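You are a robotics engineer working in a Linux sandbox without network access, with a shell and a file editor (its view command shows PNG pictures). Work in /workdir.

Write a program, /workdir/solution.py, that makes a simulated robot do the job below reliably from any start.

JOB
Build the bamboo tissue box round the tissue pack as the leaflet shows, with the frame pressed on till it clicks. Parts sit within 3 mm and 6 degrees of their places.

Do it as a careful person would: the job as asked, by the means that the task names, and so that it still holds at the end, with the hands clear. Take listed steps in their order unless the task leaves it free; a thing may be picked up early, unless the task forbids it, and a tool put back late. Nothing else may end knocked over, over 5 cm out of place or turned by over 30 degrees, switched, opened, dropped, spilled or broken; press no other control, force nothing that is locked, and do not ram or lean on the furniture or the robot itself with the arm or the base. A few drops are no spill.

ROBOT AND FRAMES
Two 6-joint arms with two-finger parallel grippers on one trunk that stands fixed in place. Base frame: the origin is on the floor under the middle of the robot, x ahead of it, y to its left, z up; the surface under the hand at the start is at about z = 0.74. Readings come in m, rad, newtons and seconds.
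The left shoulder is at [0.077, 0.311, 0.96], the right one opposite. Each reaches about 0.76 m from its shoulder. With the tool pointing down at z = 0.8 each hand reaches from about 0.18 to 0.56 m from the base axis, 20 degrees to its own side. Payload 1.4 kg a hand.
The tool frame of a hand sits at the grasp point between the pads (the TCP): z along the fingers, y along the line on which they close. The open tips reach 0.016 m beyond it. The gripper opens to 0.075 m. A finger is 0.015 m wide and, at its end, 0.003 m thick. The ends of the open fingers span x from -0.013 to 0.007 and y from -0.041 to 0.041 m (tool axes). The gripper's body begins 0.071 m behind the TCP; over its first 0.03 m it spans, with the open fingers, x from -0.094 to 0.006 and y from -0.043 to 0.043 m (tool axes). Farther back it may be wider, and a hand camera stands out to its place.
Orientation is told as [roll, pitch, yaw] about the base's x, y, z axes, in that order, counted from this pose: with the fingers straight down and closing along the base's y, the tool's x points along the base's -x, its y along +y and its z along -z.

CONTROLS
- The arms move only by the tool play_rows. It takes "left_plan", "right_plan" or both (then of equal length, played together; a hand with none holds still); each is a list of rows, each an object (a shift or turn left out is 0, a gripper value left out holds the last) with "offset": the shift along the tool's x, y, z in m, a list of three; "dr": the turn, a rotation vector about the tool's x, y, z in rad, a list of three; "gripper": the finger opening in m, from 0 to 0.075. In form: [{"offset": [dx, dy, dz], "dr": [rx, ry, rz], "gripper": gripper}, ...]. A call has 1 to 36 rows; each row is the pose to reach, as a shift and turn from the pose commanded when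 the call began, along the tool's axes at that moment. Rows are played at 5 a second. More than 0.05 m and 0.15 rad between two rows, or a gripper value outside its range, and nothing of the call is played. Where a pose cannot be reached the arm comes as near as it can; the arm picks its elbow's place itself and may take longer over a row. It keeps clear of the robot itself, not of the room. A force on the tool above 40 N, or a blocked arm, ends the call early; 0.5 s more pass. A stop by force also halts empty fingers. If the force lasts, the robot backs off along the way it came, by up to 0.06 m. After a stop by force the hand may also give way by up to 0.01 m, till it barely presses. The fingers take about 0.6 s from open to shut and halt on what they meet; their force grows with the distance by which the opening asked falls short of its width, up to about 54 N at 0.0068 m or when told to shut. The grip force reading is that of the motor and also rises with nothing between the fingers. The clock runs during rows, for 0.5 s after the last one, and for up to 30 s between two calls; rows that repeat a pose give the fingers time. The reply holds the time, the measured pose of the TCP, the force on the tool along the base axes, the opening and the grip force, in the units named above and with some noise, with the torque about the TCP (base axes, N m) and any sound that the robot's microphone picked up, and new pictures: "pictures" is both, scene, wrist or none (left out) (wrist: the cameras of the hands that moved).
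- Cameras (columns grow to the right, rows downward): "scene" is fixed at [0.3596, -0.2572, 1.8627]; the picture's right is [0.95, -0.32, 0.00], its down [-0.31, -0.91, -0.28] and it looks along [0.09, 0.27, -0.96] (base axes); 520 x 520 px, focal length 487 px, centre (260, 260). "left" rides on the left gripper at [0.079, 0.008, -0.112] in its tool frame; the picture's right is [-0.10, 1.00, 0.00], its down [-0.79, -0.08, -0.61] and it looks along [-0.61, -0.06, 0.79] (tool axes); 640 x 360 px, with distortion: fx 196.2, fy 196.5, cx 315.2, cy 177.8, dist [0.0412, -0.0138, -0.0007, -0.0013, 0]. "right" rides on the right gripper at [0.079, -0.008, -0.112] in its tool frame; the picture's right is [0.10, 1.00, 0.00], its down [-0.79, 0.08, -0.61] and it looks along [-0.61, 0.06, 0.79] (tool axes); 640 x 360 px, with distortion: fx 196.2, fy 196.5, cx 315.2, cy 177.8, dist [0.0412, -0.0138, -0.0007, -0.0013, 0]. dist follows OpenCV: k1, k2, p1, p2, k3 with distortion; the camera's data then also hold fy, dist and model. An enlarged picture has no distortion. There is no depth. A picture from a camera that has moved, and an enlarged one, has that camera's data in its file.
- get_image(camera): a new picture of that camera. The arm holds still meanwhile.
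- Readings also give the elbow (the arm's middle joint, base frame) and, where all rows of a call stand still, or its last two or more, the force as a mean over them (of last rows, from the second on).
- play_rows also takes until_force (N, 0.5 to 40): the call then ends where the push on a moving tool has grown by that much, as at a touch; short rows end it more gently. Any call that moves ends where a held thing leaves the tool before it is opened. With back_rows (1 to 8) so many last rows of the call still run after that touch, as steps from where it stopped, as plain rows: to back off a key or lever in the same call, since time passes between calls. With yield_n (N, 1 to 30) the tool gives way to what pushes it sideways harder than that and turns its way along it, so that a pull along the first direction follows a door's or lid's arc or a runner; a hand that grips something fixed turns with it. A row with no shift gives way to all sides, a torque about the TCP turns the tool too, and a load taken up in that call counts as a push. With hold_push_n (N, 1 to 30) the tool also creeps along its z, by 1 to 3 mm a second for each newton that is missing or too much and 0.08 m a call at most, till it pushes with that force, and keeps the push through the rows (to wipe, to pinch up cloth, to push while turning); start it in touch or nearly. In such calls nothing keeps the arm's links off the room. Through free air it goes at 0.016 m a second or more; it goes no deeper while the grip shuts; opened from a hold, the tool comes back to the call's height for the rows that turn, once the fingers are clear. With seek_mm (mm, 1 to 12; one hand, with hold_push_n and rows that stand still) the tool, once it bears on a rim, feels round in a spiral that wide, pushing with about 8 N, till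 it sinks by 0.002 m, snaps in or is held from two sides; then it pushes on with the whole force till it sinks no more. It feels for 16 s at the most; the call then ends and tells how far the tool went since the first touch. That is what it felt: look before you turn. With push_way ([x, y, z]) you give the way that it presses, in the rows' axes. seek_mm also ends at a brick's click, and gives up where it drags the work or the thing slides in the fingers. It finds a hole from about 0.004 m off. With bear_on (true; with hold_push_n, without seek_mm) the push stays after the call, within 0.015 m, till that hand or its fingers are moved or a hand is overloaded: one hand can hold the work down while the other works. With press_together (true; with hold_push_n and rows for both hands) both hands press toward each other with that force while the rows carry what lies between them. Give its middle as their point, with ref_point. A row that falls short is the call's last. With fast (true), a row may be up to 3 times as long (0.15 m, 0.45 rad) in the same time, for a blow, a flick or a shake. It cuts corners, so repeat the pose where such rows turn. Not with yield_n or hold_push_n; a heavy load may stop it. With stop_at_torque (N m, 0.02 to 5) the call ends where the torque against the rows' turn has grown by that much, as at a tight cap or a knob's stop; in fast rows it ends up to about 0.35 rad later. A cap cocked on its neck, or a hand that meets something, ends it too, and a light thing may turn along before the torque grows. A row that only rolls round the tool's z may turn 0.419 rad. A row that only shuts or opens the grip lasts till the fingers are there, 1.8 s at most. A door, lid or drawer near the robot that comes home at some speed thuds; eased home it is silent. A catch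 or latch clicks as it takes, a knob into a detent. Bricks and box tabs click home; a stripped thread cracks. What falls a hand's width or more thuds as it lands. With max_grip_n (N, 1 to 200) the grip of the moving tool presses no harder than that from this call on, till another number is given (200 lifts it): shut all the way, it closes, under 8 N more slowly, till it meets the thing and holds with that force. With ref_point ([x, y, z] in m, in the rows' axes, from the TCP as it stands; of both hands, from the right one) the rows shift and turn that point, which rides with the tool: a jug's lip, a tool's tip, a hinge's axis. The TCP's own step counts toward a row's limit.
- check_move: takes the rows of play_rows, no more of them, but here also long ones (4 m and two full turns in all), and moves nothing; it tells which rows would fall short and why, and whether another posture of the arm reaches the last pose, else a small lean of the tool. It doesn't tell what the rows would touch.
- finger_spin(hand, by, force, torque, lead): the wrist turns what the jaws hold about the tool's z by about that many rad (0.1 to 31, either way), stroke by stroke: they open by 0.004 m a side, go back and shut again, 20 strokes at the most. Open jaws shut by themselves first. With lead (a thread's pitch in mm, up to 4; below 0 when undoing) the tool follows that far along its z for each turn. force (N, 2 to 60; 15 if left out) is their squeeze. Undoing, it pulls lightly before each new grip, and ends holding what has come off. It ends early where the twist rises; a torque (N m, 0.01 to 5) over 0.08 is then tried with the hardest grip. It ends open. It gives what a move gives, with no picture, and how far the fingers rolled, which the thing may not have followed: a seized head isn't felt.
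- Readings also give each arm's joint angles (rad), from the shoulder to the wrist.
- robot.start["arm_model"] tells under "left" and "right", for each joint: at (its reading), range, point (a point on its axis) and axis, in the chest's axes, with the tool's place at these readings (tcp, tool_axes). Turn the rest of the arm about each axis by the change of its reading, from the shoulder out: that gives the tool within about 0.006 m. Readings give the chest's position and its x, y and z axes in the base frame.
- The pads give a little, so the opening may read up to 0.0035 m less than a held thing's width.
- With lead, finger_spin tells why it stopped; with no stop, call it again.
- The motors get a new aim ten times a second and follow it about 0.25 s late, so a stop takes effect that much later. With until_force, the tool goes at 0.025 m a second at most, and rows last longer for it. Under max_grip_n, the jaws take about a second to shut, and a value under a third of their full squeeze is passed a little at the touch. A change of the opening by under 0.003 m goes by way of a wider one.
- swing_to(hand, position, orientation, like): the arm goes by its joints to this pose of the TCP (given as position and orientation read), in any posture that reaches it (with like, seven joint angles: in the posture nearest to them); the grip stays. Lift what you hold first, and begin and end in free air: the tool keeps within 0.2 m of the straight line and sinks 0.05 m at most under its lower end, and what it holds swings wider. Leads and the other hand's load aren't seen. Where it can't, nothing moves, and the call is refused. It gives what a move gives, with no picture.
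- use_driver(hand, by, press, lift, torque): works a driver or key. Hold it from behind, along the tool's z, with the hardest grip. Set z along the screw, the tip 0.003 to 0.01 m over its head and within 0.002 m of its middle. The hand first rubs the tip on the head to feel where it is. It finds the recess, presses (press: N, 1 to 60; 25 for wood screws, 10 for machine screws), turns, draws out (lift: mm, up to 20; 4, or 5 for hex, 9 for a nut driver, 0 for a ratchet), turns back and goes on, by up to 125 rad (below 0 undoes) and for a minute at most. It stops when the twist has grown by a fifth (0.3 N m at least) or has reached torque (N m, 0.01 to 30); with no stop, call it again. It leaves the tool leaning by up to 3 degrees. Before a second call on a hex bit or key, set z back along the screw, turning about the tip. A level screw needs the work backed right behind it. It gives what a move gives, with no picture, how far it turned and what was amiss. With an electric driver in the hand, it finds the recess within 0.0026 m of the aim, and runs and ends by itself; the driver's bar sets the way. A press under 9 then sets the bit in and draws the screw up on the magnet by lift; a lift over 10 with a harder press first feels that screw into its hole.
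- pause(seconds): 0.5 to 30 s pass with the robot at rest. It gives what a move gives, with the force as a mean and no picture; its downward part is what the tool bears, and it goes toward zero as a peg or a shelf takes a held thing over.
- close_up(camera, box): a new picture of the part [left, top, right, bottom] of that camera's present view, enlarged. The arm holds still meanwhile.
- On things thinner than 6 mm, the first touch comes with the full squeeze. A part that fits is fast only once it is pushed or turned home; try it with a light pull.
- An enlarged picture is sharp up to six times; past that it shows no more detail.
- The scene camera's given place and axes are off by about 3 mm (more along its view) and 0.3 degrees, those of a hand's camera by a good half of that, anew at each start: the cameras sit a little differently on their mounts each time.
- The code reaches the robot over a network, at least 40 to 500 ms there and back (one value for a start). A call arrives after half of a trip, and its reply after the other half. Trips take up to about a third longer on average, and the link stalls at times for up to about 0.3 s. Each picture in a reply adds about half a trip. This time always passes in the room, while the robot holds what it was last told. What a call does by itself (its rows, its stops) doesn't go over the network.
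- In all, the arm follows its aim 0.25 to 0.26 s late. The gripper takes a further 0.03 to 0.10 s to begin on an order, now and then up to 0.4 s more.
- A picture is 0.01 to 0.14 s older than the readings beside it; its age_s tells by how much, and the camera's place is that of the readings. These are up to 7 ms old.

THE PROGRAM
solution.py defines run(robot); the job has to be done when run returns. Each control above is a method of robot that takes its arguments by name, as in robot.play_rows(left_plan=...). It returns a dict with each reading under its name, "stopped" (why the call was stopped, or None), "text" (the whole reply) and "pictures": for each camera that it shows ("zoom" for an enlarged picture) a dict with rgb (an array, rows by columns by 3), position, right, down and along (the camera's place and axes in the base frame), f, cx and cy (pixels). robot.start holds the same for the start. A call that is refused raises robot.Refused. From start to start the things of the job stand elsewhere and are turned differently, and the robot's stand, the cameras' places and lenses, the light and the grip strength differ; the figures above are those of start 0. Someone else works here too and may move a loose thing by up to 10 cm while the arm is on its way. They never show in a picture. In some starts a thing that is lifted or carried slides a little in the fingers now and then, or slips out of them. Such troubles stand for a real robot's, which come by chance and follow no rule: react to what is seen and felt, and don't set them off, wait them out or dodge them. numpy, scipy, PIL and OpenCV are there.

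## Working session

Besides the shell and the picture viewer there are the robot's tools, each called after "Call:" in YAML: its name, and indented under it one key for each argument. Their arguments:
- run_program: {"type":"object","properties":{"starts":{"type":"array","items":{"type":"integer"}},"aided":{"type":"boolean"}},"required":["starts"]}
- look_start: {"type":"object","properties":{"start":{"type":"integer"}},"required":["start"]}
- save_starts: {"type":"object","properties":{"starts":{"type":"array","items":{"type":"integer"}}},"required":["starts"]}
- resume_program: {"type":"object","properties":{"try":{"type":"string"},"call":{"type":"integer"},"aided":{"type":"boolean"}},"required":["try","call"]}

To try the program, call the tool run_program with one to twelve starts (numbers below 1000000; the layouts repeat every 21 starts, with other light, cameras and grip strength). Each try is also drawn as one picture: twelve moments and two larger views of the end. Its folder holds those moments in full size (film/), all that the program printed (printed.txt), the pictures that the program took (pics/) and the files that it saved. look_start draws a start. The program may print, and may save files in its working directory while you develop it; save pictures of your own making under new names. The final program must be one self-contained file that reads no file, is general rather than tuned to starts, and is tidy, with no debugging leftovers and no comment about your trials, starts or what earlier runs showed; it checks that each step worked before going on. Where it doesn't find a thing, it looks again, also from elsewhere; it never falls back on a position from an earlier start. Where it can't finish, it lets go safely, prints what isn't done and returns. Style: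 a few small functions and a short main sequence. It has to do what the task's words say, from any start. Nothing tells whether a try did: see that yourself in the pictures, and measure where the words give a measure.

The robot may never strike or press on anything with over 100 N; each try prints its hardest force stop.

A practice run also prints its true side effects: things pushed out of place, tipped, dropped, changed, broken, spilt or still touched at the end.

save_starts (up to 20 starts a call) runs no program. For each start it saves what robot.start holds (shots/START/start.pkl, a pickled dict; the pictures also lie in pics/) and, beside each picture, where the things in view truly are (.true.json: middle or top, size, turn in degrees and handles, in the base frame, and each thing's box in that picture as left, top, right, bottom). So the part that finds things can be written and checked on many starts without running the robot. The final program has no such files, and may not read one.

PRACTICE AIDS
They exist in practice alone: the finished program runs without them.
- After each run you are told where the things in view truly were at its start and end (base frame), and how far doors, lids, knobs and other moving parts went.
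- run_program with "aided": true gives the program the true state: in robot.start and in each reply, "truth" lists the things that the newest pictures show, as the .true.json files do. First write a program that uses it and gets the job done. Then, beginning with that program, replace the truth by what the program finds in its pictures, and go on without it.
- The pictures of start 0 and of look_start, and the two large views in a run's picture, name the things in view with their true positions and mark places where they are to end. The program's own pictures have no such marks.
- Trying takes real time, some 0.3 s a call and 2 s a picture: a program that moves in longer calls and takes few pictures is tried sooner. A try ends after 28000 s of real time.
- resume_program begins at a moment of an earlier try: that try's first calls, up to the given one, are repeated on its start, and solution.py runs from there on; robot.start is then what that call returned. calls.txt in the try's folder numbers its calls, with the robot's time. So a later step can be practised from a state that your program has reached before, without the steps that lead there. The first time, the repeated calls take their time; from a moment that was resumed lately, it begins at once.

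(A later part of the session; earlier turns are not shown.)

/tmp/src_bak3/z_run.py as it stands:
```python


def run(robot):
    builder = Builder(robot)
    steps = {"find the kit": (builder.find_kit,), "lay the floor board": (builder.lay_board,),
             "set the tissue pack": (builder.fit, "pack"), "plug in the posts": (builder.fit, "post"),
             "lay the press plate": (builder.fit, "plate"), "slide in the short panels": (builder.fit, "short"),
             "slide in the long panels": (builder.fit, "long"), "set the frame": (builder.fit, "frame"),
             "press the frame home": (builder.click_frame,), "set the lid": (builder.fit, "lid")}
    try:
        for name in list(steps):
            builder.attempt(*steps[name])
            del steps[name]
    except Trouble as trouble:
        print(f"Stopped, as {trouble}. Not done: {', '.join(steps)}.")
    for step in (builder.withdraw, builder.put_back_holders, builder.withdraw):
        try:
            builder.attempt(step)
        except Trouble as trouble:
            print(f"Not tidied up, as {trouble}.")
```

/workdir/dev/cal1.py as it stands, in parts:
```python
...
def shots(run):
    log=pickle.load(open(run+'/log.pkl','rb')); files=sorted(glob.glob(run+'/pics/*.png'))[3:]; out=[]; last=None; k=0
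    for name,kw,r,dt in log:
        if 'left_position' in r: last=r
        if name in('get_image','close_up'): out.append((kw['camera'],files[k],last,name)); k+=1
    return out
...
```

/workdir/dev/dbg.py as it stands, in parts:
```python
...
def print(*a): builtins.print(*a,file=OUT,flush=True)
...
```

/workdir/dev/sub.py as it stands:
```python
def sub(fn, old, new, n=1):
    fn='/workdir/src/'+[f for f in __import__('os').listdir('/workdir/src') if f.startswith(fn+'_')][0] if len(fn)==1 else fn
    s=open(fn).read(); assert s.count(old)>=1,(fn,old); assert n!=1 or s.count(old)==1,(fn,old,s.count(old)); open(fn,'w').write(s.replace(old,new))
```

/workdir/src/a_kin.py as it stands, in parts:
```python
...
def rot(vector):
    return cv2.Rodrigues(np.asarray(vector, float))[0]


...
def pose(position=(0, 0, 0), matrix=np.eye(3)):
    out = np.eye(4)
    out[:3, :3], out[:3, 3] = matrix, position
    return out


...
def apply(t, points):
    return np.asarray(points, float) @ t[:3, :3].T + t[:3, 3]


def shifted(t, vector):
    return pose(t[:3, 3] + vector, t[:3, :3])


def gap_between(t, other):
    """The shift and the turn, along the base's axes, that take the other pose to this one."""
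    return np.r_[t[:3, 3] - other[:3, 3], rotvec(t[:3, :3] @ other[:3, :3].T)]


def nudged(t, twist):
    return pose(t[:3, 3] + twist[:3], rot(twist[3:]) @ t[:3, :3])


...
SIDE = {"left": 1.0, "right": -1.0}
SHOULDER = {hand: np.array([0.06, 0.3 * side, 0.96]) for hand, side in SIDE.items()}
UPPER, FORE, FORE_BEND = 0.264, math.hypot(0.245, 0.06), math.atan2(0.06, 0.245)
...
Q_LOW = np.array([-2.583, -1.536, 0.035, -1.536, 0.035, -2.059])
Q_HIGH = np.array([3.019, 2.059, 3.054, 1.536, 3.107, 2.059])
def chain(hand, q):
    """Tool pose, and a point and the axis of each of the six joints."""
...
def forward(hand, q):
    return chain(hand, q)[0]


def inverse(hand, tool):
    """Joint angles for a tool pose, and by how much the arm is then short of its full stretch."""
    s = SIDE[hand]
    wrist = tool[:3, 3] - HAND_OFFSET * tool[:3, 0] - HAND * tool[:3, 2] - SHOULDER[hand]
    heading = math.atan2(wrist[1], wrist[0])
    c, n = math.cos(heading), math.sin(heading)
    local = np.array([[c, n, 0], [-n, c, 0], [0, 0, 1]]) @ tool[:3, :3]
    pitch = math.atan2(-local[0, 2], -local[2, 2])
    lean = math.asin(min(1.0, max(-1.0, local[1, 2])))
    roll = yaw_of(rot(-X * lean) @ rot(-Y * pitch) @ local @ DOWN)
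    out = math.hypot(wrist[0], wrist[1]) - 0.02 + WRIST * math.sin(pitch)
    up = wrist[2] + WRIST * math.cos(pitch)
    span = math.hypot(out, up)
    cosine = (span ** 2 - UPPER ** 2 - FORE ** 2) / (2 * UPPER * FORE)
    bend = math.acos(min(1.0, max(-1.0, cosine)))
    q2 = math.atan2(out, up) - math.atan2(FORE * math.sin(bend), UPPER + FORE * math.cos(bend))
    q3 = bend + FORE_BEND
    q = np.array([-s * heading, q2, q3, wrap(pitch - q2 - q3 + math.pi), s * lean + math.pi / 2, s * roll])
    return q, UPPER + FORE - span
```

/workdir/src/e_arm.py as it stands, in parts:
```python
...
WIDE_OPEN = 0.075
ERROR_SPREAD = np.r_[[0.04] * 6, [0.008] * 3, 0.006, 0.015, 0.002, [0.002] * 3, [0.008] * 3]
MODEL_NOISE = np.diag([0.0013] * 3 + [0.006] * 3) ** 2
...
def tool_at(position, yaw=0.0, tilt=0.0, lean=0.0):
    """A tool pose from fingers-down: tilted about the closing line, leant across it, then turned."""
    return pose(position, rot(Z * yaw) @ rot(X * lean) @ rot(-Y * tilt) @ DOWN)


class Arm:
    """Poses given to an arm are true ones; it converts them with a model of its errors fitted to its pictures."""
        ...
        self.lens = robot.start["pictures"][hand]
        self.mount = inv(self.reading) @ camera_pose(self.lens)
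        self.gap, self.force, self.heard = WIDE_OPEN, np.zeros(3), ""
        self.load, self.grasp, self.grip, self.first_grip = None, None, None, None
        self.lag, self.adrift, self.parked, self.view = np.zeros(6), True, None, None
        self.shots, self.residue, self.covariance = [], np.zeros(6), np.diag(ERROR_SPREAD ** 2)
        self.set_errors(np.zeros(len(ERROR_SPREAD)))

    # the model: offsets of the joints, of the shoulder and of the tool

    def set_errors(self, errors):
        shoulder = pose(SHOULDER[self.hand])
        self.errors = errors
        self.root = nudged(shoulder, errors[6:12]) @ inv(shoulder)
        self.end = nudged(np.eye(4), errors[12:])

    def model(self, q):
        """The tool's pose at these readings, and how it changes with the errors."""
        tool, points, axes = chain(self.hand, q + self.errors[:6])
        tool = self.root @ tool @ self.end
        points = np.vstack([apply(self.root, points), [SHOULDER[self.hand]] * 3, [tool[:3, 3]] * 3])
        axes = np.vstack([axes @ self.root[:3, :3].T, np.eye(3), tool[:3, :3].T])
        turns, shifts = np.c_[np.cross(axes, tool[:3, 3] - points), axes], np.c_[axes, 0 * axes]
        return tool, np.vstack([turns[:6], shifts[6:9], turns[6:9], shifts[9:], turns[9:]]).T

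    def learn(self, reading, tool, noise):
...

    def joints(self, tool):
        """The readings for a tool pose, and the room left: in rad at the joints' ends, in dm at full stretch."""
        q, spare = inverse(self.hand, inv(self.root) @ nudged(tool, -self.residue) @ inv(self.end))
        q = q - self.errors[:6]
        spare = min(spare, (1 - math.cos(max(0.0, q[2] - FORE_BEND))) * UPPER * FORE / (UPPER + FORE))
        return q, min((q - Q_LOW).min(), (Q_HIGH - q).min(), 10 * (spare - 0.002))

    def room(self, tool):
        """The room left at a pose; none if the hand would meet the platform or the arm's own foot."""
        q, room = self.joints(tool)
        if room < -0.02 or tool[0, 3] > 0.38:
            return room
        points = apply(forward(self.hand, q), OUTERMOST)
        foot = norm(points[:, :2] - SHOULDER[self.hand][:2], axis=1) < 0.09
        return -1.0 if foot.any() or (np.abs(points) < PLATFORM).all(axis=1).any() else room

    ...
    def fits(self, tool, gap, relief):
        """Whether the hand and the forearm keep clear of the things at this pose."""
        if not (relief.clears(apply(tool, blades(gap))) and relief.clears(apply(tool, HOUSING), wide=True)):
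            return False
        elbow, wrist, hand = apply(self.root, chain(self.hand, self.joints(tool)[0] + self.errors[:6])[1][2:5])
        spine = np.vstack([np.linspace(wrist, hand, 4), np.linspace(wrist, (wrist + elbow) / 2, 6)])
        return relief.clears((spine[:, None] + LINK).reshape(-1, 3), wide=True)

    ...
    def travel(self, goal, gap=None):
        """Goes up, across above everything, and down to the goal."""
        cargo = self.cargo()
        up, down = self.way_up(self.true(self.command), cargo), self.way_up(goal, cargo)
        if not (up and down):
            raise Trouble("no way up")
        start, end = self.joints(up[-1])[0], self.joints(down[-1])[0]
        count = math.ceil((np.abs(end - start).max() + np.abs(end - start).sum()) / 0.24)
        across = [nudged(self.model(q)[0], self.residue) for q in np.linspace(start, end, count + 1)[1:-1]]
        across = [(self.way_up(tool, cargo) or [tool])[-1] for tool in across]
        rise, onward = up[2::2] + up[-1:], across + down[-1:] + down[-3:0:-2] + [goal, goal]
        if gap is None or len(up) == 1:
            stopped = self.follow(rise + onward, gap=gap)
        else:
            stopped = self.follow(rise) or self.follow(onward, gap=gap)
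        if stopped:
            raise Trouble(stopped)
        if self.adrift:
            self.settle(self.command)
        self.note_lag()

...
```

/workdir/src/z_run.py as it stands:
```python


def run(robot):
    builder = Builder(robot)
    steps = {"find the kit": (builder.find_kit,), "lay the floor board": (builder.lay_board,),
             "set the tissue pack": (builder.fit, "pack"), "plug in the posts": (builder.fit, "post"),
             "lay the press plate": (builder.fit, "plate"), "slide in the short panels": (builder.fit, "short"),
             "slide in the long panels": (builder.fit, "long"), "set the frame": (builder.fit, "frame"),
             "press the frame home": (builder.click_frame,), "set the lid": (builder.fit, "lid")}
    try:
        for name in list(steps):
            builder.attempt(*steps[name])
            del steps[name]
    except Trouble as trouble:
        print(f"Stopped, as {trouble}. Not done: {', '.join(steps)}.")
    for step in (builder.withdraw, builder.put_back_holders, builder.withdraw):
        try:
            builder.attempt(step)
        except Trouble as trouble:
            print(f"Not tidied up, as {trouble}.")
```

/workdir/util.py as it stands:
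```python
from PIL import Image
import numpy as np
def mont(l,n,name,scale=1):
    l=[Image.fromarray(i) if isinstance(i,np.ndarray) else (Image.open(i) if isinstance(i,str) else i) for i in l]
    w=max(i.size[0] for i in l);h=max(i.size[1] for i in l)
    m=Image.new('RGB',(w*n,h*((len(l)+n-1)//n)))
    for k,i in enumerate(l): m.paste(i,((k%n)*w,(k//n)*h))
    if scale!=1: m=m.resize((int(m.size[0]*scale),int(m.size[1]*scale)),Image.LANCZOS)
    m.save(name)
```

```bash
cd /workdir && export OMP_NUM_THREADS=1 OPENBLAS_NUM_THREADS=1; for s in 28 7 48; do grep -E "^errors" runs/022_start$s/out.txt | cut -c1-220; grep "^  q" runs/022_start$s/out.txt | awk 'NR%4==1' | cut -c1-150; done; cat > dev/cal7.py <<'E'
import pickle,numpy as np
np.set_printoptions(precision=1,suppress=True,linewidth=220)
exec(open('src/a_kin.py').read())
from scipy.optimize import least_squares
def jac(h,q):
    T,P,A=chain(h,q); return np.c_[np.cross(A,T[:3,3]-P),A].T
def model(h,q,x,mode,lam):
    e,c,br,t,tr=x[:6],x[6:9],x[9:12],x[12:15],x[15:18]
    b=pose(SHOULDER[h]); qq=q+e
    if mode!='shift':
        J=jac(h,q if mode=='read' else qq); Wt=np.diag([1,1,1,lam[1],lam[1],lam[1]]); J=Wt@J
        qq=qq+J.T@np.linalg.solve(J@J.T+lam[0]**2*np.eye(6),np.r_[c,0,0,0]); c=np.zeros(3)
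    return nudged(b,np.r_[c,br])@inv(b)@forward(h,qq)@pose(t,rot(tr))
SG=np.r_[[.06]*6,[.02]*3,.006,.015,.002,[.002]*3,[.008]*3]
D={(s,h):v for s in (49,28,7,48) for h,v in pickle.load(open(f'runs/022_start{s}/shots.pkl','rb')).items()}
def fit(h,S,mode,lam):
    L=[np.linalg.cholesky(w).T for q,T,w in S]
    def r(x): return np.r_[np.ravel([l@gap_between(T,model(h,q,x*SG,mode,lam)) for (q,T,w),l in zip(S,L)]),x]
    s=least_squares(r,np.zeros(18),max_nfev=6); return s.cost*2,s.x*SG
if __name__=='__main__':
  for mode,lam in (('shift',0),('read',(0.001,1)),('read',(0.01,1)),('read',(0.02,1)),('read',(0.03,1)),('read',(0.05,1)),('true',(0.01,1)),('true',(0.02,1)),('read',(0.02,.3))):
    o=[fit(h,S,mode,lam) for (s,h),S in D.items()]
    print(mode,lam,np.array([c for c,x in o]))
    if mode=='shift' or lam==(0.01,1): print(np.array([x for c,x in o])*1000)
E
python3 dev/cal7.py
```

```text
errors left [  1.47   2.51 -15.36 -79.66  10.31  -7.11 -23.52  -1.11  -2.77  -0.55  -8.31  -0.    -0.53  -0.35  -0.26   0.2   -1.09   0.53]
errors left [ -3.47  23.24 -75.09 -37.16  10.14 -12.14 -29.09  -0.24 -14.31  -0.05  -7.9    0.01  -0.54   0.13  -4.44   1.08  -0.33   0.39]
errors right [ 14.79  15.22  -8.2   -6.41  34.91 -39.52  -0.74   0.41  -1.58   0.37 -16.31   0.04   0.64  -0.14  -0.23   0.61  -5.77  -1.48]
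errors right [ 12.72  20.21  -3.49 -13.41  35.08 -41.23  -1.05   0.97   1.18  -0.22 -15.02   0.03   0.3   -0.22  -0.81  -0.    -4.66  -1.5 ]
  q [ 0.3   0.2   1.94  0.86  1.57 -0.  ] True res [-0.5  1.   0.  -0.  -0.   0.1] true-read [ 0.2 -6.   3.6 -1.  -5.8 -0.3]
  q [ 0.3   0.55  1.44  1.    1.57 -0.  ] True res [-0.   0.9 -0.2  0.1  0.1  0.1] true-read [ 0.1 -4.9  4.2 -0.9 -5.6 -0.3]
  q [ 0.3   0.79  1.04  1.16  1.57 -0.  ] True res [-0.5  0.7 -0.7  0.2  0.   0.1] true-read [-0.8 -4.9  3.3 -0.7 -5.6 -0.3]
  q [ 0.3   0.96  0.74  1.3   1.58 -0.  ] True res [-1.7  0.8 -1.2  0.1  0.2  0. ] true-read [-3.3 -4.2  1.9 -0.8 -5.4 -0.3]
  q [ 0.3   1.07  0.53  1.39  1.57 -0.  ] True res [-5.6  2.  -4.4  0.3  0.5 -0.1] true-read [-10.4  -1.6  -2.3  -0.6  -5.1  -0.5]
  q [ 0.3   0.2   1.94  0.86  1.57 -0.  ] True res [-0.1 -0.6  0.3  0.   0.1 -0. ] true-read [ 3.5 -2.6  1.4 -2.1 -1.8  2.8]
  q [0.3  0.55 1.44 0.99 1.58 0.  ] True res [ 1.  -0.9  0.2  0.   0.2 -0.1] true-read [ 4.  -1.9  1.4 -2.2 -1.6  2.7]
  q [0.3  0.79 1.05 1.15 1.57 0.  ] True res [ 0.9 -0.4 -0.4  0.   0.2 -0. ] true-read [ 3.7 -0.9  0.4 -2.2 -1.5  2.8]
  q [0.3  0.96 0.74 1.29 1.57 0.  ] True res [ 0.5 -0.2  0.1 -0.   0.1  0. ] true-read [ 3.1 -0.3  0.6 -2.2 -1.6  2.9]
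  q [0.3  1.09 0.51 1.4  1.57 0.  ] True res [ 0.9 -0.8 -0.1 -0.   0.2 -0.2] true-read [ 3.4 -0.7  0.2 -2.3 -1.5  2.6]
errors left [ 13.2   -8.49 -16.29 -69.08  12.74  -6.48 -24.23  -3.63  -6.89  -1.9   -7.18  -0.03  -1.17  -0.96   0.16  -3.21   1.11   0.93]
errors left [ -7.51  -1.36 -29.56 -64.82   5.31 -22.55 -26.56  -3.77 -11.05   3.2   -7.49   0.02  -0.87  -1.43  -4.51   1.15  -2.44   1.9 ]
errors right [  5.85  17.56  -5.95 -10.35  32.81 -42.09  -5.15   1.8   -0.5   -0.06 -18.72   0.01   0.87  -0.42   0.02   3.18  -0.19  -1.38]
errors right [  7.88  19.83   5.83 -23.05  33.57 -38.51  -4.79   0.81   3.61   0.23 -16.57   0.02   0.79  -0.05  -0.16   4.24  -0.35  -1.5 ]
  q [ 0.3   0.19  1.94  0.86  1.57 -0.  ] True res [ 0.5  5.2  0.5 -0.1 -0.3  0. ] true-read [-1.1 -6.5  3.2 -0.9 -6.1 -1. ]
  q [ 0.3   0.55  1.44  1.    1.57 -0.  ] True res [ 1.   3.7 -0.4 -0.  -0.  -0.1] true-read [-0.9 -4.6  3.8 -1.  -5.9 -1.1]
  q [ 0.3   0.8   1.03  1.16  1.57 -0.  ] True res [ 0.2  1.8 -1.2  0.2 -0.2  0.1] true-read [-2.3 -5.   3.1 -0.7 -6.  -0.9]
  q [ 0.3   0.97  0.72  1.31  1.57 -0.  ] True res [-1.3  1.5 -1.7  0.3  0.   0. ] true-read [-4.9 -4.3  1.9 -0.6 -5.8 -1. ]
  q [ 0.3   1.09  0.49  1.42  1.57 -0.01] True res [ 2.6 -0.2  9.9 -0.8 -2.8  0.2] true-read [-1.1 -5.9 14.5 -1.7 -8.7 -0.7]
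  q [0.3  0.19 1.94 0.86 1.57 0.  ] True res [-1.3 -1.   0.2  0.1  0.1 -0.4] true-read [-1.8 -4.5  1.6 -2.2 -1.6  2. ]
  q [0.3  0.55 1.44 1.   1.57 0.  ] True res [-0.  -0.7  0.2 -0.  -0.1 -0.3] true-read [-0.9 -4.1  1.5 -2.4 -1.8  2.1]
  q [ 0.3   0.79  1.04  1.16  1.57 -0.  ] True res [ 0.3 -0.5  0.1  0.   0.  -0.1] true-read [-0.6 -3.4  1.2 -2.3 -1.6  2.2]
  q [0.3  0.97 0.73 1.3  1.57 0.01] True res [ 0.4 -0.6  0.2 -0.1  0.  -0.1] true-read [-0.5 -2.9  1.2 -2.4 -1.6  2.3]
  q [0.3  1.1  0.48 1.41 1.57 0.  ] True res [ 0.1 -0.7  0.1 -0.   0.  -0.1] true-read [-0.4 -2.6  0.9 -2.4 -1.5  2.2]
errors left [  9.84  13.69  -7.56 -11.29  17.66  24.3   -4.34   1.96  -0.07   1.14 -12.1   -0.02  -0.38   0.37  -0.44   0.45  -0.22  -1.23]
errors left [  9.35  13.74  -3.2  -15.91  20.95  27.34  -4.54   1.36   1.89   2.73  -8.89  -0.02  -0.53   0.02  -0.5    2.95   0.19  -1.11]
errors right [ -3.76  10.51   9.67  12.11   1.01   5.89   3.19   1.34   0.79   2.47 -12.66  -0.01  -0.59  -0.33   0.05   2.65  -3.9    0.47]
errors right [ -5.05  17.65   1.37  16.28   3.34   8.01   1.03   1.04  -2.06   4.41 -14.43  -0.01  -0.54   0.07  -2.2    4.22  -1.27   0.26]
  q [ 0.3   0.19  1.94  0.86  1.57 -0.  ] True res [-0.7 -0.4 -0.5 -0.1  0.   0.3] true-read [-0.3 -0.7  1.1  0.6 -1.2  1.4]
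  q [ 0.3   0.55  1.44  1.    1.57 -0.  ] True res [ 0.   0.4 -0.1 -0.   0.   0.3] true-read [-0.2 -0.5  1.1  0.7 -1.1  1.5]
  q [0.3  0.79 1.04 1.16 1.57 0.  ] True res [ 0.5  0.  -0.2 -0.   0.1  0. ] true-read [-0.1 -1.2  0.4  0.7 -1.   1.2]
  q [ 0.3   0.96  0.74  1.29  1.57 -0.  ] True res [ 0.7  0.3  0.7  0.1  0.2 -0. ] true-read [ 0.1 -1.3  1.3  0.9 -0.9  1.2]
  q [ 0.3   1.09  0.49  1.41  1.57 -0.  ] True res [ 0.5  0.4  0.4  0.1  0.3 -0.1] true-read [-0.2 -1.5  0.9  0.9 -0.8  1.1]
  q [0.3  0.19 1.94 0.86 1.57 0.  ] True res [-0.6 -0.  -0.2  0.1 -0.   0. ] true-read [-2.4 -1.6 -0.7 -0.4  0.7 -0.6]
  q [0.3  0.55 1.44 0.99 1.58 0.  ] True res [-0.1 -0.6 -0.2  0.   0.  -0. ] true-read [-1.8 -2.3 -1.1 -0.6  0.8 -0.7]
  q [ 0.3   0.8   1.03  1.16  1.57 -0.  ] True res [-1.4 -1.1 -0.3  0.1 -0.  -0.3] true-read [-3.  -3.3 -0.9 -0.5  0.8 -1.1]
  q [0.3  0.96 0.74 1.29 1.57 0.  ] True res [-0.6 -1.  -0.8  0.   0.1 -0.2] true-read [-2.3 -3.4 -1.5 -0.6  1.  -1. ]
  q [0.3  1.09 0.49 1.41 1.57 0.  ] True res [-0.5 -1.2 -0.5  0.1  0.1 -0.2] true-read [-2.5 -3.8 -1.4 -0.6  1.  -1. ]
shift 0 [109.7  18.2 156.6  19.4 355.2  35.9  24.7  40.1]
[[  0.3  18.5 -68.6 -39.3   9.8 -19.5 -28.3   1.7 -14.1   1.3  -9.1   0.   -0.5  -0.1  -4.   -1.9  -3.4   0.4]
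 [  6.1  17.4   1.2 -17.4  35.7 -37.9  -4.7   4.9   1.6  -0.4 -14.5   0.    0.3  -0.2  -0.6  -0.1  -0.2  -0.5]
 [ -3.8  23.7 -77.5 -35.   10.  -12.7 -29.3  -0.4 -15.   -0.2  -8.3   0.   -0.6   0.1  -4.5   1.1  -0.2   0.1]
 [ 12.7  20.6  -3.3 -13.9  35.2 -42.2  -1.1   1.    1.3  -0.  -15.2   0.    0.3  -0.2  -0.8   0.   -4.6  -0.6]
 [ -8.   -1.1 -30.7 -64.1   5.2 -23.4 -26.8  -3.9 -11.3   3.2  -7.6   0.   -0.9  -1.4  -4.5   1.2  -2.3   1.4]
 [  7.8  20.5   6.5 -24.2  33.6 -39.5  -4.9   0.8   4.    0.4 -16.8   0.    0.8  -0.   -0.    4.2  -0.3  -0.7]
 [  9.4  14.2  -3.  -16.5  21.   28.   -4.6   1.4   2.1   2.7  -9.1  -0.   -0.5   0.   -0.4   3.    0.2  -0.5]
 [ -5.1  17.7   1.   16.8   3.4   8.2   1.    1.1  -2.2   4.5 -14.6  -0.   -0.5   0.1  -2.3   4.2  -1.2   0.1]]
read (0.001, 1) [ 55.5  17.8  44.2  19.2 489.   35.5  25.4  40.1]
read (0.01, 1) [ 40.1  17.6  28.9  19.2 441.1  35.3  24.8  40. ]
[[   2.8   10.5    1.6 -100.5   11.   -17.3  -23.     0.5    3.7    2.9  -10.1   -0.    -0.4   -0.3   -1.5   -1.8   -3.8    0.5]
 [   6.    17.5    1.   -16.8   35.8  -38.    -4.6    5.     1.7   -0.2  -14.5    0.     0.3   -0.2   -0.6   -0.1   -0.1   -0.5]
 [  -1.4   14.    -6.4  -95.3   11.7  -10.6  -23.9   -1.6    2.9    1.3   -9.5    0.    -0.3   -0.1   -1.2    1.3   -0.5    0.3]
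 [  12.6   20.7   -3.4  -13.7   35.2  -42.3   -1.1    1.     1.3    0.   -15.2    0.     0.3   -0.2   -0.8    0.    -4.6   -0.6]
 [  -3.7  -10.3   34.8 -119.5    7.5  -20.   -20.4   -4.5    5.     5.5   -6.6    0.    -0.3   -1.8   -2.9    0.9   -3.9    1.6]
 [   7.7   20.9    7.2  -24.8   33.5  -39.5   -4.9    0.9    4.4    0.5  -17.     0.     0.8   -0.     0.     4.3   -0.3   -0.7]
 [   9.4   14.1   -2.   -17.3   20.9   28.    -4.5    1.3    2.4    2.7   -9.1   -0.    -0.5    0.    -0.4    2.9    0.2   -0.5]
 [  -5.    17.6    2.    15.9    3.4    8.2    1.2    1.1   -2.     4.5  -14.5   -0.    -0.5    0.1   -2.2    4.2   -1.3    0.1]]
read (0.02, 1) [ 71.8  17.5 110.8  19.2 369.6  35.5  24.8  39.7]
read (0.03, 1) [289.3  17.8 432.3  19.1 406.5  36.7  27.   39.3]
read (0.05, 1) [ 930.8   19.  1109.6   18.9  712.7   39.7   32.8   38.5]
true (0.01, 1) [ 43.1  18.   30.7  19.3 434.6  35.8  24.9  39.9]
[[   2.3    6.6    2.1 -101.5    9.1  -17.1  -23.3    0.4    4.2    4.5   -6.1   -0.    -0.3   -0.3   -1.4   -1.9   -3.6    0.5]
 [   6.    17.5    0.7  -17.    35.7  -38.    -4.7    5.     1.6   -0.4  -14.5    0.     0.3   -0.2   -0.6   -0.1   -0.2   -0.5]
 [  -2.1    9.5   -4.   -98.     9.3  -10.4  -24.    -2.1    3.9    3.    -5.2    0.    -0.3   -0.2   -1.1    1.3   -0.3    0.3]
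 [  12.7   20.7   -3.6  -13.6   35.1  -42.2   -1.1    1.     1.3   -0.   -15.2    0.     0.3   -0.2   -0.8    0.    -4.6   -0.6]
 [  -4.8  -13.4   30.2 -115.7    5.   -20.2  -21.4   -4.8    3.3    6.1   -3.4    0.    -0.4   -1.8   -3.1    0.8   -3.2    1.6]
 [   7.7   20.6    6.4  -24.1   33.5  -39.5   -4.9    0.9    4.2    0.4  -16.8    0.     0.8   -0.    -0.     4.2   -0.3   -0.7]
 [   9.4   13.9   -1.8  -17.5   20.9   28.    -4.5    1.4    2.5    2.8   -8.9   -0.    -0.5    0.    -0.4    3.     0.2   -0.5]
 [  -5.    17.4    2.4   15.6    3.4    8.2    1.2    1.1   -1.9    4.5  -14.4   -0.    -0.5    0.1   -2.3    4.2   -1.3    0.1]]
true (0.02, 1) [ 77.2  18.  131.6  19.3 376.9  35.9  24.9  39.6]
read (0.02, 0.3) [111.4  16.4 151.6  18.9 427.7  33.4  23.3  40.5]
```

```bash
cd /workdir && cp -r src /tmp/src_bak4 && cat dev/sub.py dev/lib.py && cat dev/mock.py
```

```text
def sub(fn, old, new, n=1):
    fn='/workdir/src/'+[f for f in __import__('os').listdir('/workdir/src') if f.startswith(fn+'_')][0] if len(fn)==1 else fn
    s=open(fn).read(); assert s.count(old)>=1,(fn,old); assert n!=1 or s.count(old)==1,(fn,old,s.count(old)); open(fn,'w').write(s.replace(old,new))
import sys,json,pickle,glob,time,os
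sys.path[:0]=['/workdir']
from util import *
for _f in sorted(glob.glob('/workdir/src/[a-y]_*.py')): exec(compile(open(_f).read(),_f,'exec'))
np.set_printoptions(precision=3,suppress=True,linewidth=170)
def loadpic(p):
    c=json.load(open(p.replace('.png','.json'))); c={k:(np.array(v) if isinstance(v,list) else v) for k,v in c.items()}
    c['rgb']=np.array(Image.open(p).convert('RGB'))
    if 'dist' in c:
        K=np.array([[c['f'],0,c['cx']-.5],[0,c['fy'],c['cy']-.5],[0,0,1]]);K2=K.copy();K2[1,1]=c['f']
        c['rgb']=cv2.undistort(c['rgb'],K,c['dist'],None,K2)
    return c
def draw(fit,s=2,prior=False):
    im=cv2.resize(fit.view.rgb,None,fx=s,fy=s,interpolation=cv2.INTER_CUBIC)
    if len(fit.rest)==0: return im
    if prior:
        for p in fit.pixels(fit.amount*0): cv2.circle(im,tuple(((p+.5)*s-.5).round().astype(int)),1,(255,255,0),-1)
    for p,f in zip(fit.pixels(fit.amount),fit.found):
        cv2.circle(im,tuple((((p+.5)*s-.5)*16).round().astype(int)),14,(0,0,255) if f>.5 else (255,0,0),-1,cv2.LINE_AA,4)
    return im
KIND={'floor board':'board','grooved post':'post','short panel':'short','long panel':'long','tissue pack':'pack','press plate':'plate','slotted lid':'lid','box frame':'frame','post stand':'stand','panel rack':'rack'}
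def truebodies(th,postyaw=0):
    o=[]
    for t in th:
        if t['name'] not in KIND: continue
        k=KIND[t['name']]; z=t['foot_top_z'][0]+(.01 if k=='post' else 0)
        o.append(Body(k,flat(*t['centre'][:2],z,math.radians(t['yaw']+(postyaw if k=='post' else 0)))))
    return o
def truth(i): return json.load(open(f'/workdir/shots/{i}/pics/000_scene.true.json'))['things']
# kinematic dry run of the whole sequence (no vision, no physics)
__name__='x'
exec(open('dev/t_plan.py').read())
exec(compile(open('src/z_run.py').read(),'z_run','exec'))
import builtins,traceback
def mm(t): return np.r_[t[:3]*1000,np.degrees(t[3:])].round(0)
LOG=[]
def print(*a):
    s=' '.join(str(x) for x in a)
    if not s.startswith((' ','SEATED','SURVEY','=====')): LOG.append(s)
class Mock:
    class Refused(Exception): pass
    def __init__(s,i):
        s.start=pickle.load(open(f'shots/{i}/start.pkl','rb')); s.T={h:read_pose(s.start,h) for h in SIDE}; s.g={h:.075 for h in SIDE}; s.t=0; s.width=0; s.lowest=9
    def reply(s):
        r={'stopped':None,'text':'heard: snap'}
        for h in SIDE:
            r[h+'_position']=s.T[h][:3,3]; r[h+'_orientation']=Rotation.from_matrix(s.T[h][:3,:3]@DOWN).as_euler('xyz'); r[h+'_finger_gap']=s.g[h]; r[h+'_force']=[0,0,0]
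        return r
    def play_rows(s,left_plan=None,right_plan=None,**k):
        h='left' if left_plan else 'right'; rows=left_plan or right_plan; s.t+=.2*len(rows)+.7
        prev=np.eye(4)
        for r in rows:
            T=pose(r['offset'],rot(r['dr'])); g=gap_between(T,prev); assert norm(g[:3])<=.05 and norm(g[3:])<=.15,g; prev=T
            if 'gripper' in r: s.g[h]=r['gripper'] or (s.width if 'max_grip_n' in k else 0)
        s.T[h]=s.T[h]@T
        return s.reply()
    def swing_to(s,hand,position,orientation): s.T[hand]=pose(position,Rotation.from_euler('xyz',orientation).as_matrix()@DOWN); return s.reply()
    def pause(s,seconds): return s.reply()
def look(self,*f,**k): self.shots.append(0); self.robot.t+=2; return True
Arm.look=look; Arm.find_fingers=lambda s:True
def check_grooves(a,p): pass
_grip=grip
def grip(arm,body,grasp): arm.robot.width=grasp.width-.001; _grip(arm,body,grasp)
def survey(self,camera,kinds):
    if not self.bodies:
        self.bodies=setup(LAYOUT)[0].bodies
        if SEED:
            rng=np.random.default_rng(SEED*100+LAYOUT)
            for k in LOOSE:
                b=self.all(k)[0]; r=Relief(self.without(*self.group(b)))
                for _ in range(20):
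                    a=rng.uniform(0,6.3); at=shifted(b.pose,rng.uniform(.03,.1)*np.array([math.cos(a),math.sin(a),0]))@flat(0,0,0,rng.normal()*.2)
                    if free_spot(k,at,r) and at[0,3]<.77: break
                else: continue
                if rng.random()<.35: LOG.append(f'moved {k} {b.pose[:2,3]} -> {at[:2,3]}'); self.shift(b,at)
    return []
Bench.survey=survey
SEED=int(os.environ.get('SEED',0))
for LAYOUT in map(int,sys.argv[1:]):
    LOG.clear(); t=time.time(); m=Mock(LAYOUT)
    try: run(m)
    except Exception: LOG.append(traceback.format_exc())
    out=[]
    for l in LOG:
        l=re.sub(r"array\(\[[^\]]*\]\), ",'',l) if (re:=__import__('re')) else l
        l=l.replace("PLAN ","").replace(" None","-").replace("'left', ","L").replace("'right', ","R")
        if re.match(r'\w+ \([LR]0\.[0-4]\d?, [\d.]+\)-$',l): continue
        out.append(l)
    builtins.print(f'## {LAYOUT} robot {m.t:.0f}s cpu {time.time()-t:.0f}s:',' | '.join(out),flush=True)
```

```bash
cd /workdir && export OMP_NUM_THREADS=1 OPENBLAS_NUM_THREADS=1 && python3 - <<'E'
exec(open('dev/sub.py').read())
sub('a','''def inverse(hand, tool):
    """Joint angles for a tool pose, and by how much the arm is then short of its full stretch."""''','''def inverse(hand, tool, short=0.0):
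    """Joint angles for a tool pose, stretching the arm to no less than so short of full; and how much it has to spare."""''')
sub('a','''cosine = (span ** 2 - UPPER ** 2 - FORE ** 2) / (2 * UPPER * FORE)''','''cosine = (min(span, UPPER + FORE - short) ** 2 - UPPER ** 2 - FORE ** 2) / (2 * UPPER * FORE)''')
sub('a','''    return q, UPPER + FORE - span
''','''    return q, UPPER + FORE - short - span


def twists(tool, points, axes):
    """How the tool shifts and turns for a turn about each of these axes."""
    return np.c_[np.cross(axes, tool[:3, 3] - points), axes]


def joint_shares(hand, q):
    """How the joints turn, damped near full stretch, to shift the tool along each axis."""
    rates = twists(*chain(hand, q))
    return np.linalg.solve(rates @ rates.T + 1e-4 * np.eye(6), rates[:, :3])
''')
sub('e','''ERROR_SPREAD = np.r_[[0.04] * 6, [0.008] * 3,''','''ERROR_SPREAD = np.r_[[0.025] * 3, [0.05] * 3, [0.012] * 3,''')
sub('e','''    # the model: offsets of the joints, of the shoulder and of the tool
''','''    # the model: offsets of the joints, a shift that the joints share, a lean of the shoulder, an offset of the tool
''')
sub('e','''        self.root = nudged(shoulder, errors[6:12]) @ inv(shoulder)''','''        self.root = shoulder @ pose(matrix=rot(errors[9:12])) @ inv(shoulder)''')
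sub('e','''        tool, points, axes = chain(self.hand, q + self.errors[:6])
        tool = self.root @ tool @ self.end
        points = np.vstack([apply(self.root, points), [SHOULDER[self.hand]] * 3, [tool[:3, 3]] * 3])
        axes = np.vstack([axes @ self.root[:3, :3].T, np.eye(3), tool[:3, :3].T])
        turns, shifts = np.c_[np.cross(axes, tool[:3, 3] - points), axes], np.c_[axes, 0 * axes]
        return tool, np.vstack([turns[:6], shifts[6:9], turns[6:9], shifts[9:], turns[9:]]).T
''','''        shares = joint_shares(self.hand, q)
        tool, points, axes = chain(self.hand, q + self.errors[:6] + shares @ self.errors[6:9])
        tool = self.root @ tool @ self.end
        joints = twists(tool, apply(self.root, points), axes @ self.root[:3, :3].T)
        own_axes = np.kron(np.eye(2), tool[:3, :3].T)
        return tool, np.vstack([joints, shares.T @ joints, twists(tool, SHOULDER[self.hand], np.eye(3)), own_axes]).T
''')
sub('e','''    def joints(self, tool):
        """The readings for a tool pose, and the room left: in rad at the joints' ends, in dm at full stretch."""
        q, spare = inverse(self.hand, inv(self.root) @ nudged(tool, -self.residue) @ inv(self.end))
        q = q - self.errors[:6]
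        spare = min(spare, (1 - math.cos(max(0.0, q[2] - FORE_BEND))) * UPPER * FORE / (UPPER + FORE))
        return q, min((q - Q_LOW).min(), (Q_HIGH - q).min(), 10 * (spare - 0.002))
''','''    def joints(self, tool, rounds=0):
        """The readings for a tool pose, refined in rounds, and the room left: in rad at the joints' ends, in dm of reach."""
        bare, shift = inv(self.root) @ nudged(tool, -self.residue) @ inv(self.end), self.errors[6:9]
        out = tool[:3, 3] - SHOULDER[self.hand]
        gain = shift[:2] @ out[:2] / norm(out[:2])
        q, spare = inverse(self.hand, shifted(bare, -shift), abs(gain))
        q = q - self.errors[:6]
        for _ in range(rounds):
            q = inverse(self.hand, bare, abs(gain) - gain)[0] - self.errors[:6] - joint_shares(self.hand, q) @ shift
        return q, min((q - Q_LOW).min(), (Q_HIGH - q).min(), 10 * (spare - 0.001))
''')
sub('e','''        elbow, wrist, hand = apply(self.root, chain(self.hand, self.joints(tool)[0] + self.errors[:6])[1][2:5])''','''        elbow, wrist, hand = chain(self.hand, inverse(self.hand, tool)[0])[1][2:5]''')
sub('e','''            q, room = self.joints(tool)
            if room < -0.1:''','''            q, room = self.joints(tool, 4)
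            if room < -0.1:''')
sub('e','''start, end = self.joints(up[-1])[0], self.joints(down[-1])[0]''','''start, end = self.joints(up[-1], 4)[0], self.joints(down[-1], 4)[0]''')
E
cat > dev/t_arm.py <<'E'
exec(open('dev/lib.py').read())
np.set_printoptions(precision=1)
class R: start=pickle.load(open('shots/0/start.pkl','rb'))
a=Arm(R,None,'left'); a.set_errors(np.random.default_rng(0).normal(size=18)*ERROR_SPREAD)
q=np.array([.3,.5,1.2,.9,1.4,.7]); T,J=a.model(q); print(a.joints(T,4)[0]*1000-q*1000); e=a.errors.copy(); Jn=[]
for k in range(18): a.set_errors(e+np.eye(18)[k]*1e-5); Jn.append(gap_between(a.model(q)[0],T)/1e-5)
print(abs(np.array(Jn).T-J).max())
for s in (49,28,7,48):
  for h,S in pickle.load(open(f'runs/022_start{s}/shots.pkl','rb')).items():
    a=Arm(R,None,h)
    for q,T,w in S[:5]: a.learn(forward(h,q),T,inv(w)-MODEL_NOISE)
    e=np.array([gap_between(T,a.model(q)[0])*1000 for q,T,w in S[5:]]); b=np.array([q[2] for q,_,_ in S[5:]])
    print(s,h,a.errors[:12]*1000,'\n   pred',norm(e[:,:3],axis=1))
    for q,T,w in S[5:]: a.learn(forward(h,q),T,inv(w)-MODEL_NOISE)
    print('   fit ',np.array([norm(gap_between(T,a.model(q)[0])[:3])*1000 for q,T,w in S[5:]]))
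    a.residue*=0
    if s==49:
      for x in np.arange(.54,.63,.01):
        T=tool_at((x,.3*SIDE[h],.76),0,.55); q,room=a.joints(T,4); print('    ',round(x,2),round(room,3),round(q[2]-FORE_BEND,2),gap_between(a.model(q)[0],T)*1000)
      for x in np.arange(.63,.69,.01):
        T=tool_at((x,.3*SIDE[h],.76),0,.55); q,room=a.joints(T,4); print('    ',round(x,2),round(room,3),round(q[2]-FORE_BEND,2),gap_between(a.model(q)[0],T)*1000)
E
python3 dev/t_arm.py
```

```text
[-0. -0.  0. -0. -0.  0.]
0.00674288652996291
49 left [  6.1   5.9  -8.6 -85.5  11.5 -13.8 -23.    0.6  -0.9   1.2 -14.7  -0. ] 
   pred [0.9 1.3 1.7 2.7 2.2 1.9 1.8 1.8 2.8 4.4 3.5 2.  2.8 4.3 3.6 6.8 2.  5.  3.8]
   fit  [0.8 1.  1.2 1.  0.9 1.3 1.2 0.5 1.3 1.4 0.4 0.6 1.8 1.3 0.6 4.3 2.3 2.  0.9]
     0.54 0.955 1.38 [-0.  0. -0.  0.  0. -0.]
     0.55 0.855 1.32 [-0. -0. -0. -0.  0. -0.]
     0.56 0.756 1.25 [-0. -0. -0. -0.  0. -0.]
     0.57 0.656 1.19 [-0. -0. -0. -0.  0. -0.]
     0.58 0.556 1.11 [-0. -0. -0. -0.  0. -0.]
     0.59 0.456 1.04 [-0. -0. -0. -0.  0. -0.]
     0.6 0.356 0.95 [-0. -0. -0. -0.  0. -0.]
     0.61 0.256 0.86 [-0. -0. -0. -0.  0. -0.]
     0.62 0.156 0.76 [-0. -0. -0. -0.  0. -0.]
     0.63 0.056 0.63 [-0.1 -0.  -0.  -0.   0.  -0. ]
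     0.64 -0.043 0.52 [-3.8 -0.  -0.2 -0.   0.  -0. ]
     0.65 -0.143 0.52 [-13.8  -0.   -0.8  -0.    0.   -0. ]
     0.66 -0.243 0.52 [-23.8  -0.   -1.3  -0.    0.   -0. ]
     0.67 -0.343 0.52 [-33.8  -0.   -1.8  -0.    0.   -0. ]
     0.68 -0.443 0.52 [-43.7  -0.   -2.3  -0.    0.   -0. ]
49 right [  6.4  13.8  -4.4 -10.5  32.8 -37.8  -4.4   4.1  -0.9  -1.2 -16.3   0. ] 
   pred [0.3 1.2 1.6 1.4 0.7 1.2 1.4 0.8 1.1 2.  1.9 1.3 1.2 2.2 1.8 1.3 1.5 2.  1.7]
   fit  [0.3 0.9 0.6 0.6 0.5 0.2 0.4 0.9 0.9 0.4 0.6 0.9 0.4 0.6 0.7 0.9 0.8 0.4 0.5]
     0.54 1.287 1.5 [ 0. -0.  0.  0. -0. -0.]
     0.55 1.227 1.44 [ 0. -0.  0. -0. -0. -0.]
     0.56 1.127 1.38 [ 0. -0.  0. -0. -0. -0.]
     0.57 1.027 1.32 [-0. -0.  0. -0. -0. -0.]
     0.58 0.928 1.25 [-0. -0.  0. -0. -0. -0.]
     0.59 0.828 1.19 [-0. -0. -0. -0. -0. -0.]
     0.6 0.728 1.12 [-0. -0. -0. -0.  0. -0.]
     0.61 0.628 1.04 [-0. -0. -0. -0.  0.  0.]
     0.62 0.528 0.96 [-0. -0. -0. -0.  0.  0.]
     0.63 0.429 0.87 [-0. -0. -0. -0.  0.  0.]
     0.64 0.329 0.77 [-0. -0. -0. -0.  0.  0.]
     0.65 0.229 0.66 [-0. -0. -0. -0.  0.  0.]
     0.66 0.129 0.53 [-0. -0. -0. -0.  0.  0.]
     0.67 0.029 0.36 [-0. -0. -0. -0.  0.  0.]
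     0.68 -0.071 0.25 [-6.1 -0.  -0.3 -0.   0.   0. ]
28 left [  0.1   6.5  -6.6 -89.4  11.9  -9.  -23.2  -2.1   0.4  -0.4 -12.1  -0. ] 
   pred [1.3 1.2 2.4 2.6 1.9 1.5 2.  1.8 2.4 3.7 3.5 2.  2.5 4.2 3.1 3.4 3.3 4.1 3.7]
   fit  [0.6 1.  1.4 1.5 1.1 0.6 0.6 0.6 0.6 0.7 1.2 0.6 0.5 1.1 0.5 1.4 1.5 2.2 0.4]
28 right [ 13.9  14.1  -6.5  -7.6  34.9 -40.9  -0.8   0.8  -1.3   0.2 -15.8   0.1] 
   pred [0.9 0.3 1.1 1.1 1.7 0.7 1.2 1.7 1.7 0.7 2.  2.1 1.2 1.3 2.1 2.5 2.1 1.2 1.7 2.5]
   fit  [0.7 0.5 0.6 0.3 1.4 0.6 0.1 0.2 1.  1.1 0.5 0.4 0.5 0.6 0.3 0.7 1.2 1.  0.2 0.5]
7 left [ 12.1  -3.1 -10.7 -76.6  14.1  -7.8 -24.1  -4.8  -4.3  -1.2 -11.6  -0.1] 
   pred [ 6.9  8.9 10.  10.5  9.9  9.3 11.1  9.7  8.7 11.5 12.5  9.9  8.7 11.2 12.5 24.8 23.8 11.1]
   fit  [ 2.   1.8  3.   3.3  3.6  1.4  1.8  3.8  2.5  3.8  1.7  5.2  4.6  5.   1.6 13.3 12.4  6.1]
7 right [  4.9  16.7  -3.8 -11.9  32.7 -43.7  -5.2   2.2   0.   -0.3 -18.2   0. ] 
   pred [2.3 1.8 2.2 1.5 1.5 1.5 1.8 0.7 0.9 1.7 2.7 0.6 0.5 3.2 2.7 1.1 0.7 3.  2.5 0.9]
   fit  [1.5 0.6 0.8 1.3 1.5 0.6 0.9 0.4 1.3 0.9 1.1 0.6 1.1 2.4 1.2 1.  0.9 1.9 0.8 0.4]
48 left [  9.6  13.1  -5.5 -13.4  17.7  24.4  -4.4   1.8   0.5   1.4 -11.6  -0.1] 
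   pred [1.2 1.5 1.1 1.6 0.6 1.5 1.2 1.9 1.  1.4 0.8 2.  0.7 1.8 1.3 2.7 0.8 1.7 1.5 2.2]
   fit  [0.7 1.1 0.9 0.3 0.7 1.  0.4 1.  0.6 1.1 0.7 0.9 1.2 1.3 0.4 1.3 0.9 1.1 0.3 1. ]
48 right [ -3.5   9.9   7.2  15.1   1.1   6.2   3.2   1.3   0.1   2.5 -12.5  -0. ] 
   pred [1.  2.8 4.5 1.7 1.2 5.1 3.2 2.7 1.8 3.3 2.  2.6 2.  4.8 2.1 2.6 2.2 3.5 2.5]
   fit  [0.4 1.1 1.5 0.6 0.8 2.4 1.7 1.1 0.9 1.  0.6 1.1 0.6 1.5 0.7 1.3 0.5 0.9 0.8]
```

```bash
cd /workdir && grep -v "^    #" runs/022_start7/out.txt | cut -c1-170 | head -64
```

```text
search frame [0.94] [0.91]
search lid [0.95] [0.72]
search stand [0.94] [0.9]
grooves [0.78 0.84 0.91 0.86]
grooves [0.82 0.72 0.84 0.91]
grooves [0.83 0.75 0.84 0.91]
grooves [0.9  0.76 0.61 0.7 ]
search rack [0.36 0.34 0.92 0.38] [0.93 0.77]
search board [0.95 0.43] [0.63]
search board [0.95 0.43] [0.36]
search plate [0.95] [0.88]
search pack [0.87] [0.7]
SURVEY missing ['board']
search board [0.94 0.42] [0.63]
search board [0.94 0.42] [0.36]
SURVEY missing ['board']
fingers left 0.47 [1.52 0.77 0.05] [-0.5 -0.4 -0.1 -0.   0.1  0.1]
  look001 l tool [  1.6 -10.2  -0.3   0.2  -5.6  -1.1] | stand 0.96/62 [ 0.1  1.2 -0.  -0.  -0.  -0.2]
fingers left 0.85 [1.51 0.76 0.16] [-0.4  0.8 -0.6  0.1  0.1  0. ]
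  look002 l tool [-5.1 -2.5  4.2 -0.5 -0.2 -0.1] | stand 0.94/59 [-0.6  0.3  0.  -0.   0.   0.5]
  look003 l tool [ 3.4 -0.8 -2.1  0.3 -0.9  0.2] | rack 0.91/66 [-0.7 -0.6  0.  -0.   0.  -0. ]
  look004 l tool [-7.7  2.2 -2.3  0.1 -0.1 -0. ] | stand 0.84/70 [-0.5 -0.9  0.   0.   0.  -0.4]
  look005 l tool [ 0.   0.5 -0.5 -0.3  0.1 -0. ] | rack 0.92/27 [-0.  -1.   0.   0.   0.   0.1]
search board [0.92 0.36] [0.85]
SURVEY missing []
frame [ 747.59 -182.67] [ 753. -174.  746.] -0.1
lid [750.78  78.26] [755.  88. 747.] 0.5
stand [461.61 244.14] [466. 252. 749.] -0.2
plate [717.74 322.95] [720. 333. 745.] 0.7
pack [599.1  -39.74] [604. -31. 765.] 0.7
board [389.9   -5.05] [396.   4. 751.] -0.0
errors left [ 13.2   -8.49 -16.29 -69.08  12.74  -6.48 -24.23  -3.63  -6.89  -1.9   -7.18  -0.03  -1.17  -0.96   0.16  -3.21   1.11   0.93]
   wide pack 0.65 0.67 2.4 [  0.  -11.8   2.8   0.    0.3  -0.4]
  look006 l tool [ 1.7  6.9  1.7  0.  -0.2  0. ] | pack 0.65/6 [-0.5 -1.5  0.   0.   0.   0.1]
  q [ 0.3   0.19  1.94  0.86  1.57 -0.  ] True res [ 0.5  5.2  0.5 -0.1 -0.3  0. ] true-read [-1.1 -6.5  3.2 -0.9 -6.1 -1. ]
   wide frame 0.75 0.74 -0.1 [-3.2 -3.7  0.  -0.3 -0.2 -0.5]
  look007 l tool [-0.1  2.3  0.4  0.2  0.2 -0.1] | frame 0.75/31 [-0.1 -0.4  0.  -0.  -0.   0. ]
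  q [0.5  0.22 1.94 0.53 1.57 0.  ] True res [ 0.5  5.6  0.7 -0.  -0.  -0. ] true-read [-4.9 -9.  11.2 -1.8 -5.7 -0.8]
  look008 l tool [1.5 0.9 0.  0.2 0.1 0.4] | plate 0.85/23 [-0.1  0.   0.   0.  -0.   0. ]
  q [0.3  0.38 1.94 0.13 1.57 1.4 ] True res [1.3 3.  0.5 0.  0.1 0.3] true-read [-7.  -2.2 18.3 -0.6 -5.7 -0.3]
  look009 l tool [ 2.5  3.9  0.2 -0.1  0.2 -0.2] | rack 0.88/38 [ 3.2  3.1  0.  -0.   0.  -0.4]
  q [ 0.5   0.37  1.94  0.13  1.57 -1.4 ] True res [ 2.2  4.   0.7 -0.2  0.3  0. ] true-read [-8.4 -6.7 19.2 -1.8 -5.6 -0.4]
   wide lid 0.78 0.82 2.8 [ 4.3  1.4 -1.1 -0.1  0.2 -1. ]
  look010 l tool [-1.   0.5 -1.2  0.1 -0.3 -0.2] | lid 0.78/32 [-0.6 -0.4 -0.   0.  -0.   0.1]
  q [ 0.3   0.55  1.44  1.    1.57 -0.  ] True res [ 1.   3.7 -0.4 -0.  -0.  -0.1] true-read [-0.9 -4.6  3.8 -1.  -5.9 -1.1]
  look011 l tool [-1.7 -1.  -0.7  0.1  0.1  0.2] | frame 0.90/37 [-0.1 -0.8  0.  -0.  -0.   0.1]
  q [ 0.5   0.58  1.43  0.69  1.57 -0.  ] True res [-0.6  2.2 -0.8  0.1  0.1  0.1] true-read [-5.2 -9.2 10.6 -1.6 -5.6 -0.7]
   wide plate 0.0 0.0 0.0 [-0.2  0.1  0.5  0.1  0.1  0.2]
  look012 l tool [ 0.8 -0.5  0.8 -0.   0.1  0.2] | plate 0.00/0 [ 0. -0. -0.  0.  0. -0.]
  q [0.3  0.69 1.44 0.31 1.57 1.39] False res [-0.6  2.2 -0.8  0.1  0.1  0.1] true-read [-9.  -1.8 18.2 -0.4 -5.7 -0.5]
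  look013 l tool [ 2.   0.4  0.5  0.   0.3 -0. ] | frame 0.95/58 [-0.8 -0.3 -0.  -0.  -0.   0.2]
  q [ 0.5   0.69  1.44  0.31  1.57 -1.4 ] True res [ 0.8  1.8 -0.1  0.   0.4  0. ] true-read [-8.8 -6.9 19.4 -1.5 -5.5 -0.5]
   wide lid 0.78 0.79 0.9 [ 3.3 -1.3 -0.2 -0.   0.5 -1.4]
  look014 l tool [-0.8  0.5 -1.4  0.2 -0.5  0.1] | lid 0.78/37 [-0.5 -0.4  0.   0.   0.   0.2]
  q [ 0.3   0.8   1.03  1.16  1.57 -0.  ] True res [ 0.2  1.8 -1.2  0.2 -0.2  0.1] true-read [-2.3 -5.   3.1 -0.7 -6.  -0.9]
  look015 l tool [-1.8 -1.3  0.6 -0.1  0.4 -0. ] | frame 0.92/42 [-0.3 -0.5 -0.  -0.  -0.   0.1]
  q [ 0.5   0.81  1.04  0.84  1.57 -0.  ] True res [-1.2  0.4 -0.4  0.1  0.2  0.1] true-read [-6.2 -9.8 11.  -1.6 -5.5 -0.7]
  look016 l tool [ 1.6  0.5 -1.3  0.  -0.   0.2] | lid 0.94/52 [ 0.6 -0.2  0.  -0.  -0.   0.2]
  q [0.3  0.91 1.05 0.48 1.57 1.4 ] True res [ 0.5  0.6 -1.2  0.1  0.2  0.3] true-read [-8.4 -2.2 17.2 -0.2 -5.6 -0.2]
  look017 l tool [ 1.4  1.1  0.   0.   0.2 -0. ] | frame 0.92/65 [0.4 0.4 0.  0.  0.  0.1]
  q [ 0.5   0.92  1.04  0.48  1.57 -1.39] True res [ 1.5  1.1 -1.   0.   0.3  0.2] true-read [-8.2 -6.3 18.2 -1.5 -5.4 -0.3]
   wide lid 0.76 0.79 1.9 [ 0.5  0.7 -0.2  0.2  0.2 -0.6]
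  look018 l tool [-3.3  0.8 -1.1  0.2 -0.3 -0.2] | lid 0.76/38 [-0.6 -0.6  0.   0.  -0.   0.2]
  q [ 0.3   0.97  0.72  1.31  1.57 -0.  ] True res [-1.3  1.5 -1.7  0.3  0.   0. ] true-read [-4.9 -4.3  1.9 -0.6 -5.8 -1. ]
```

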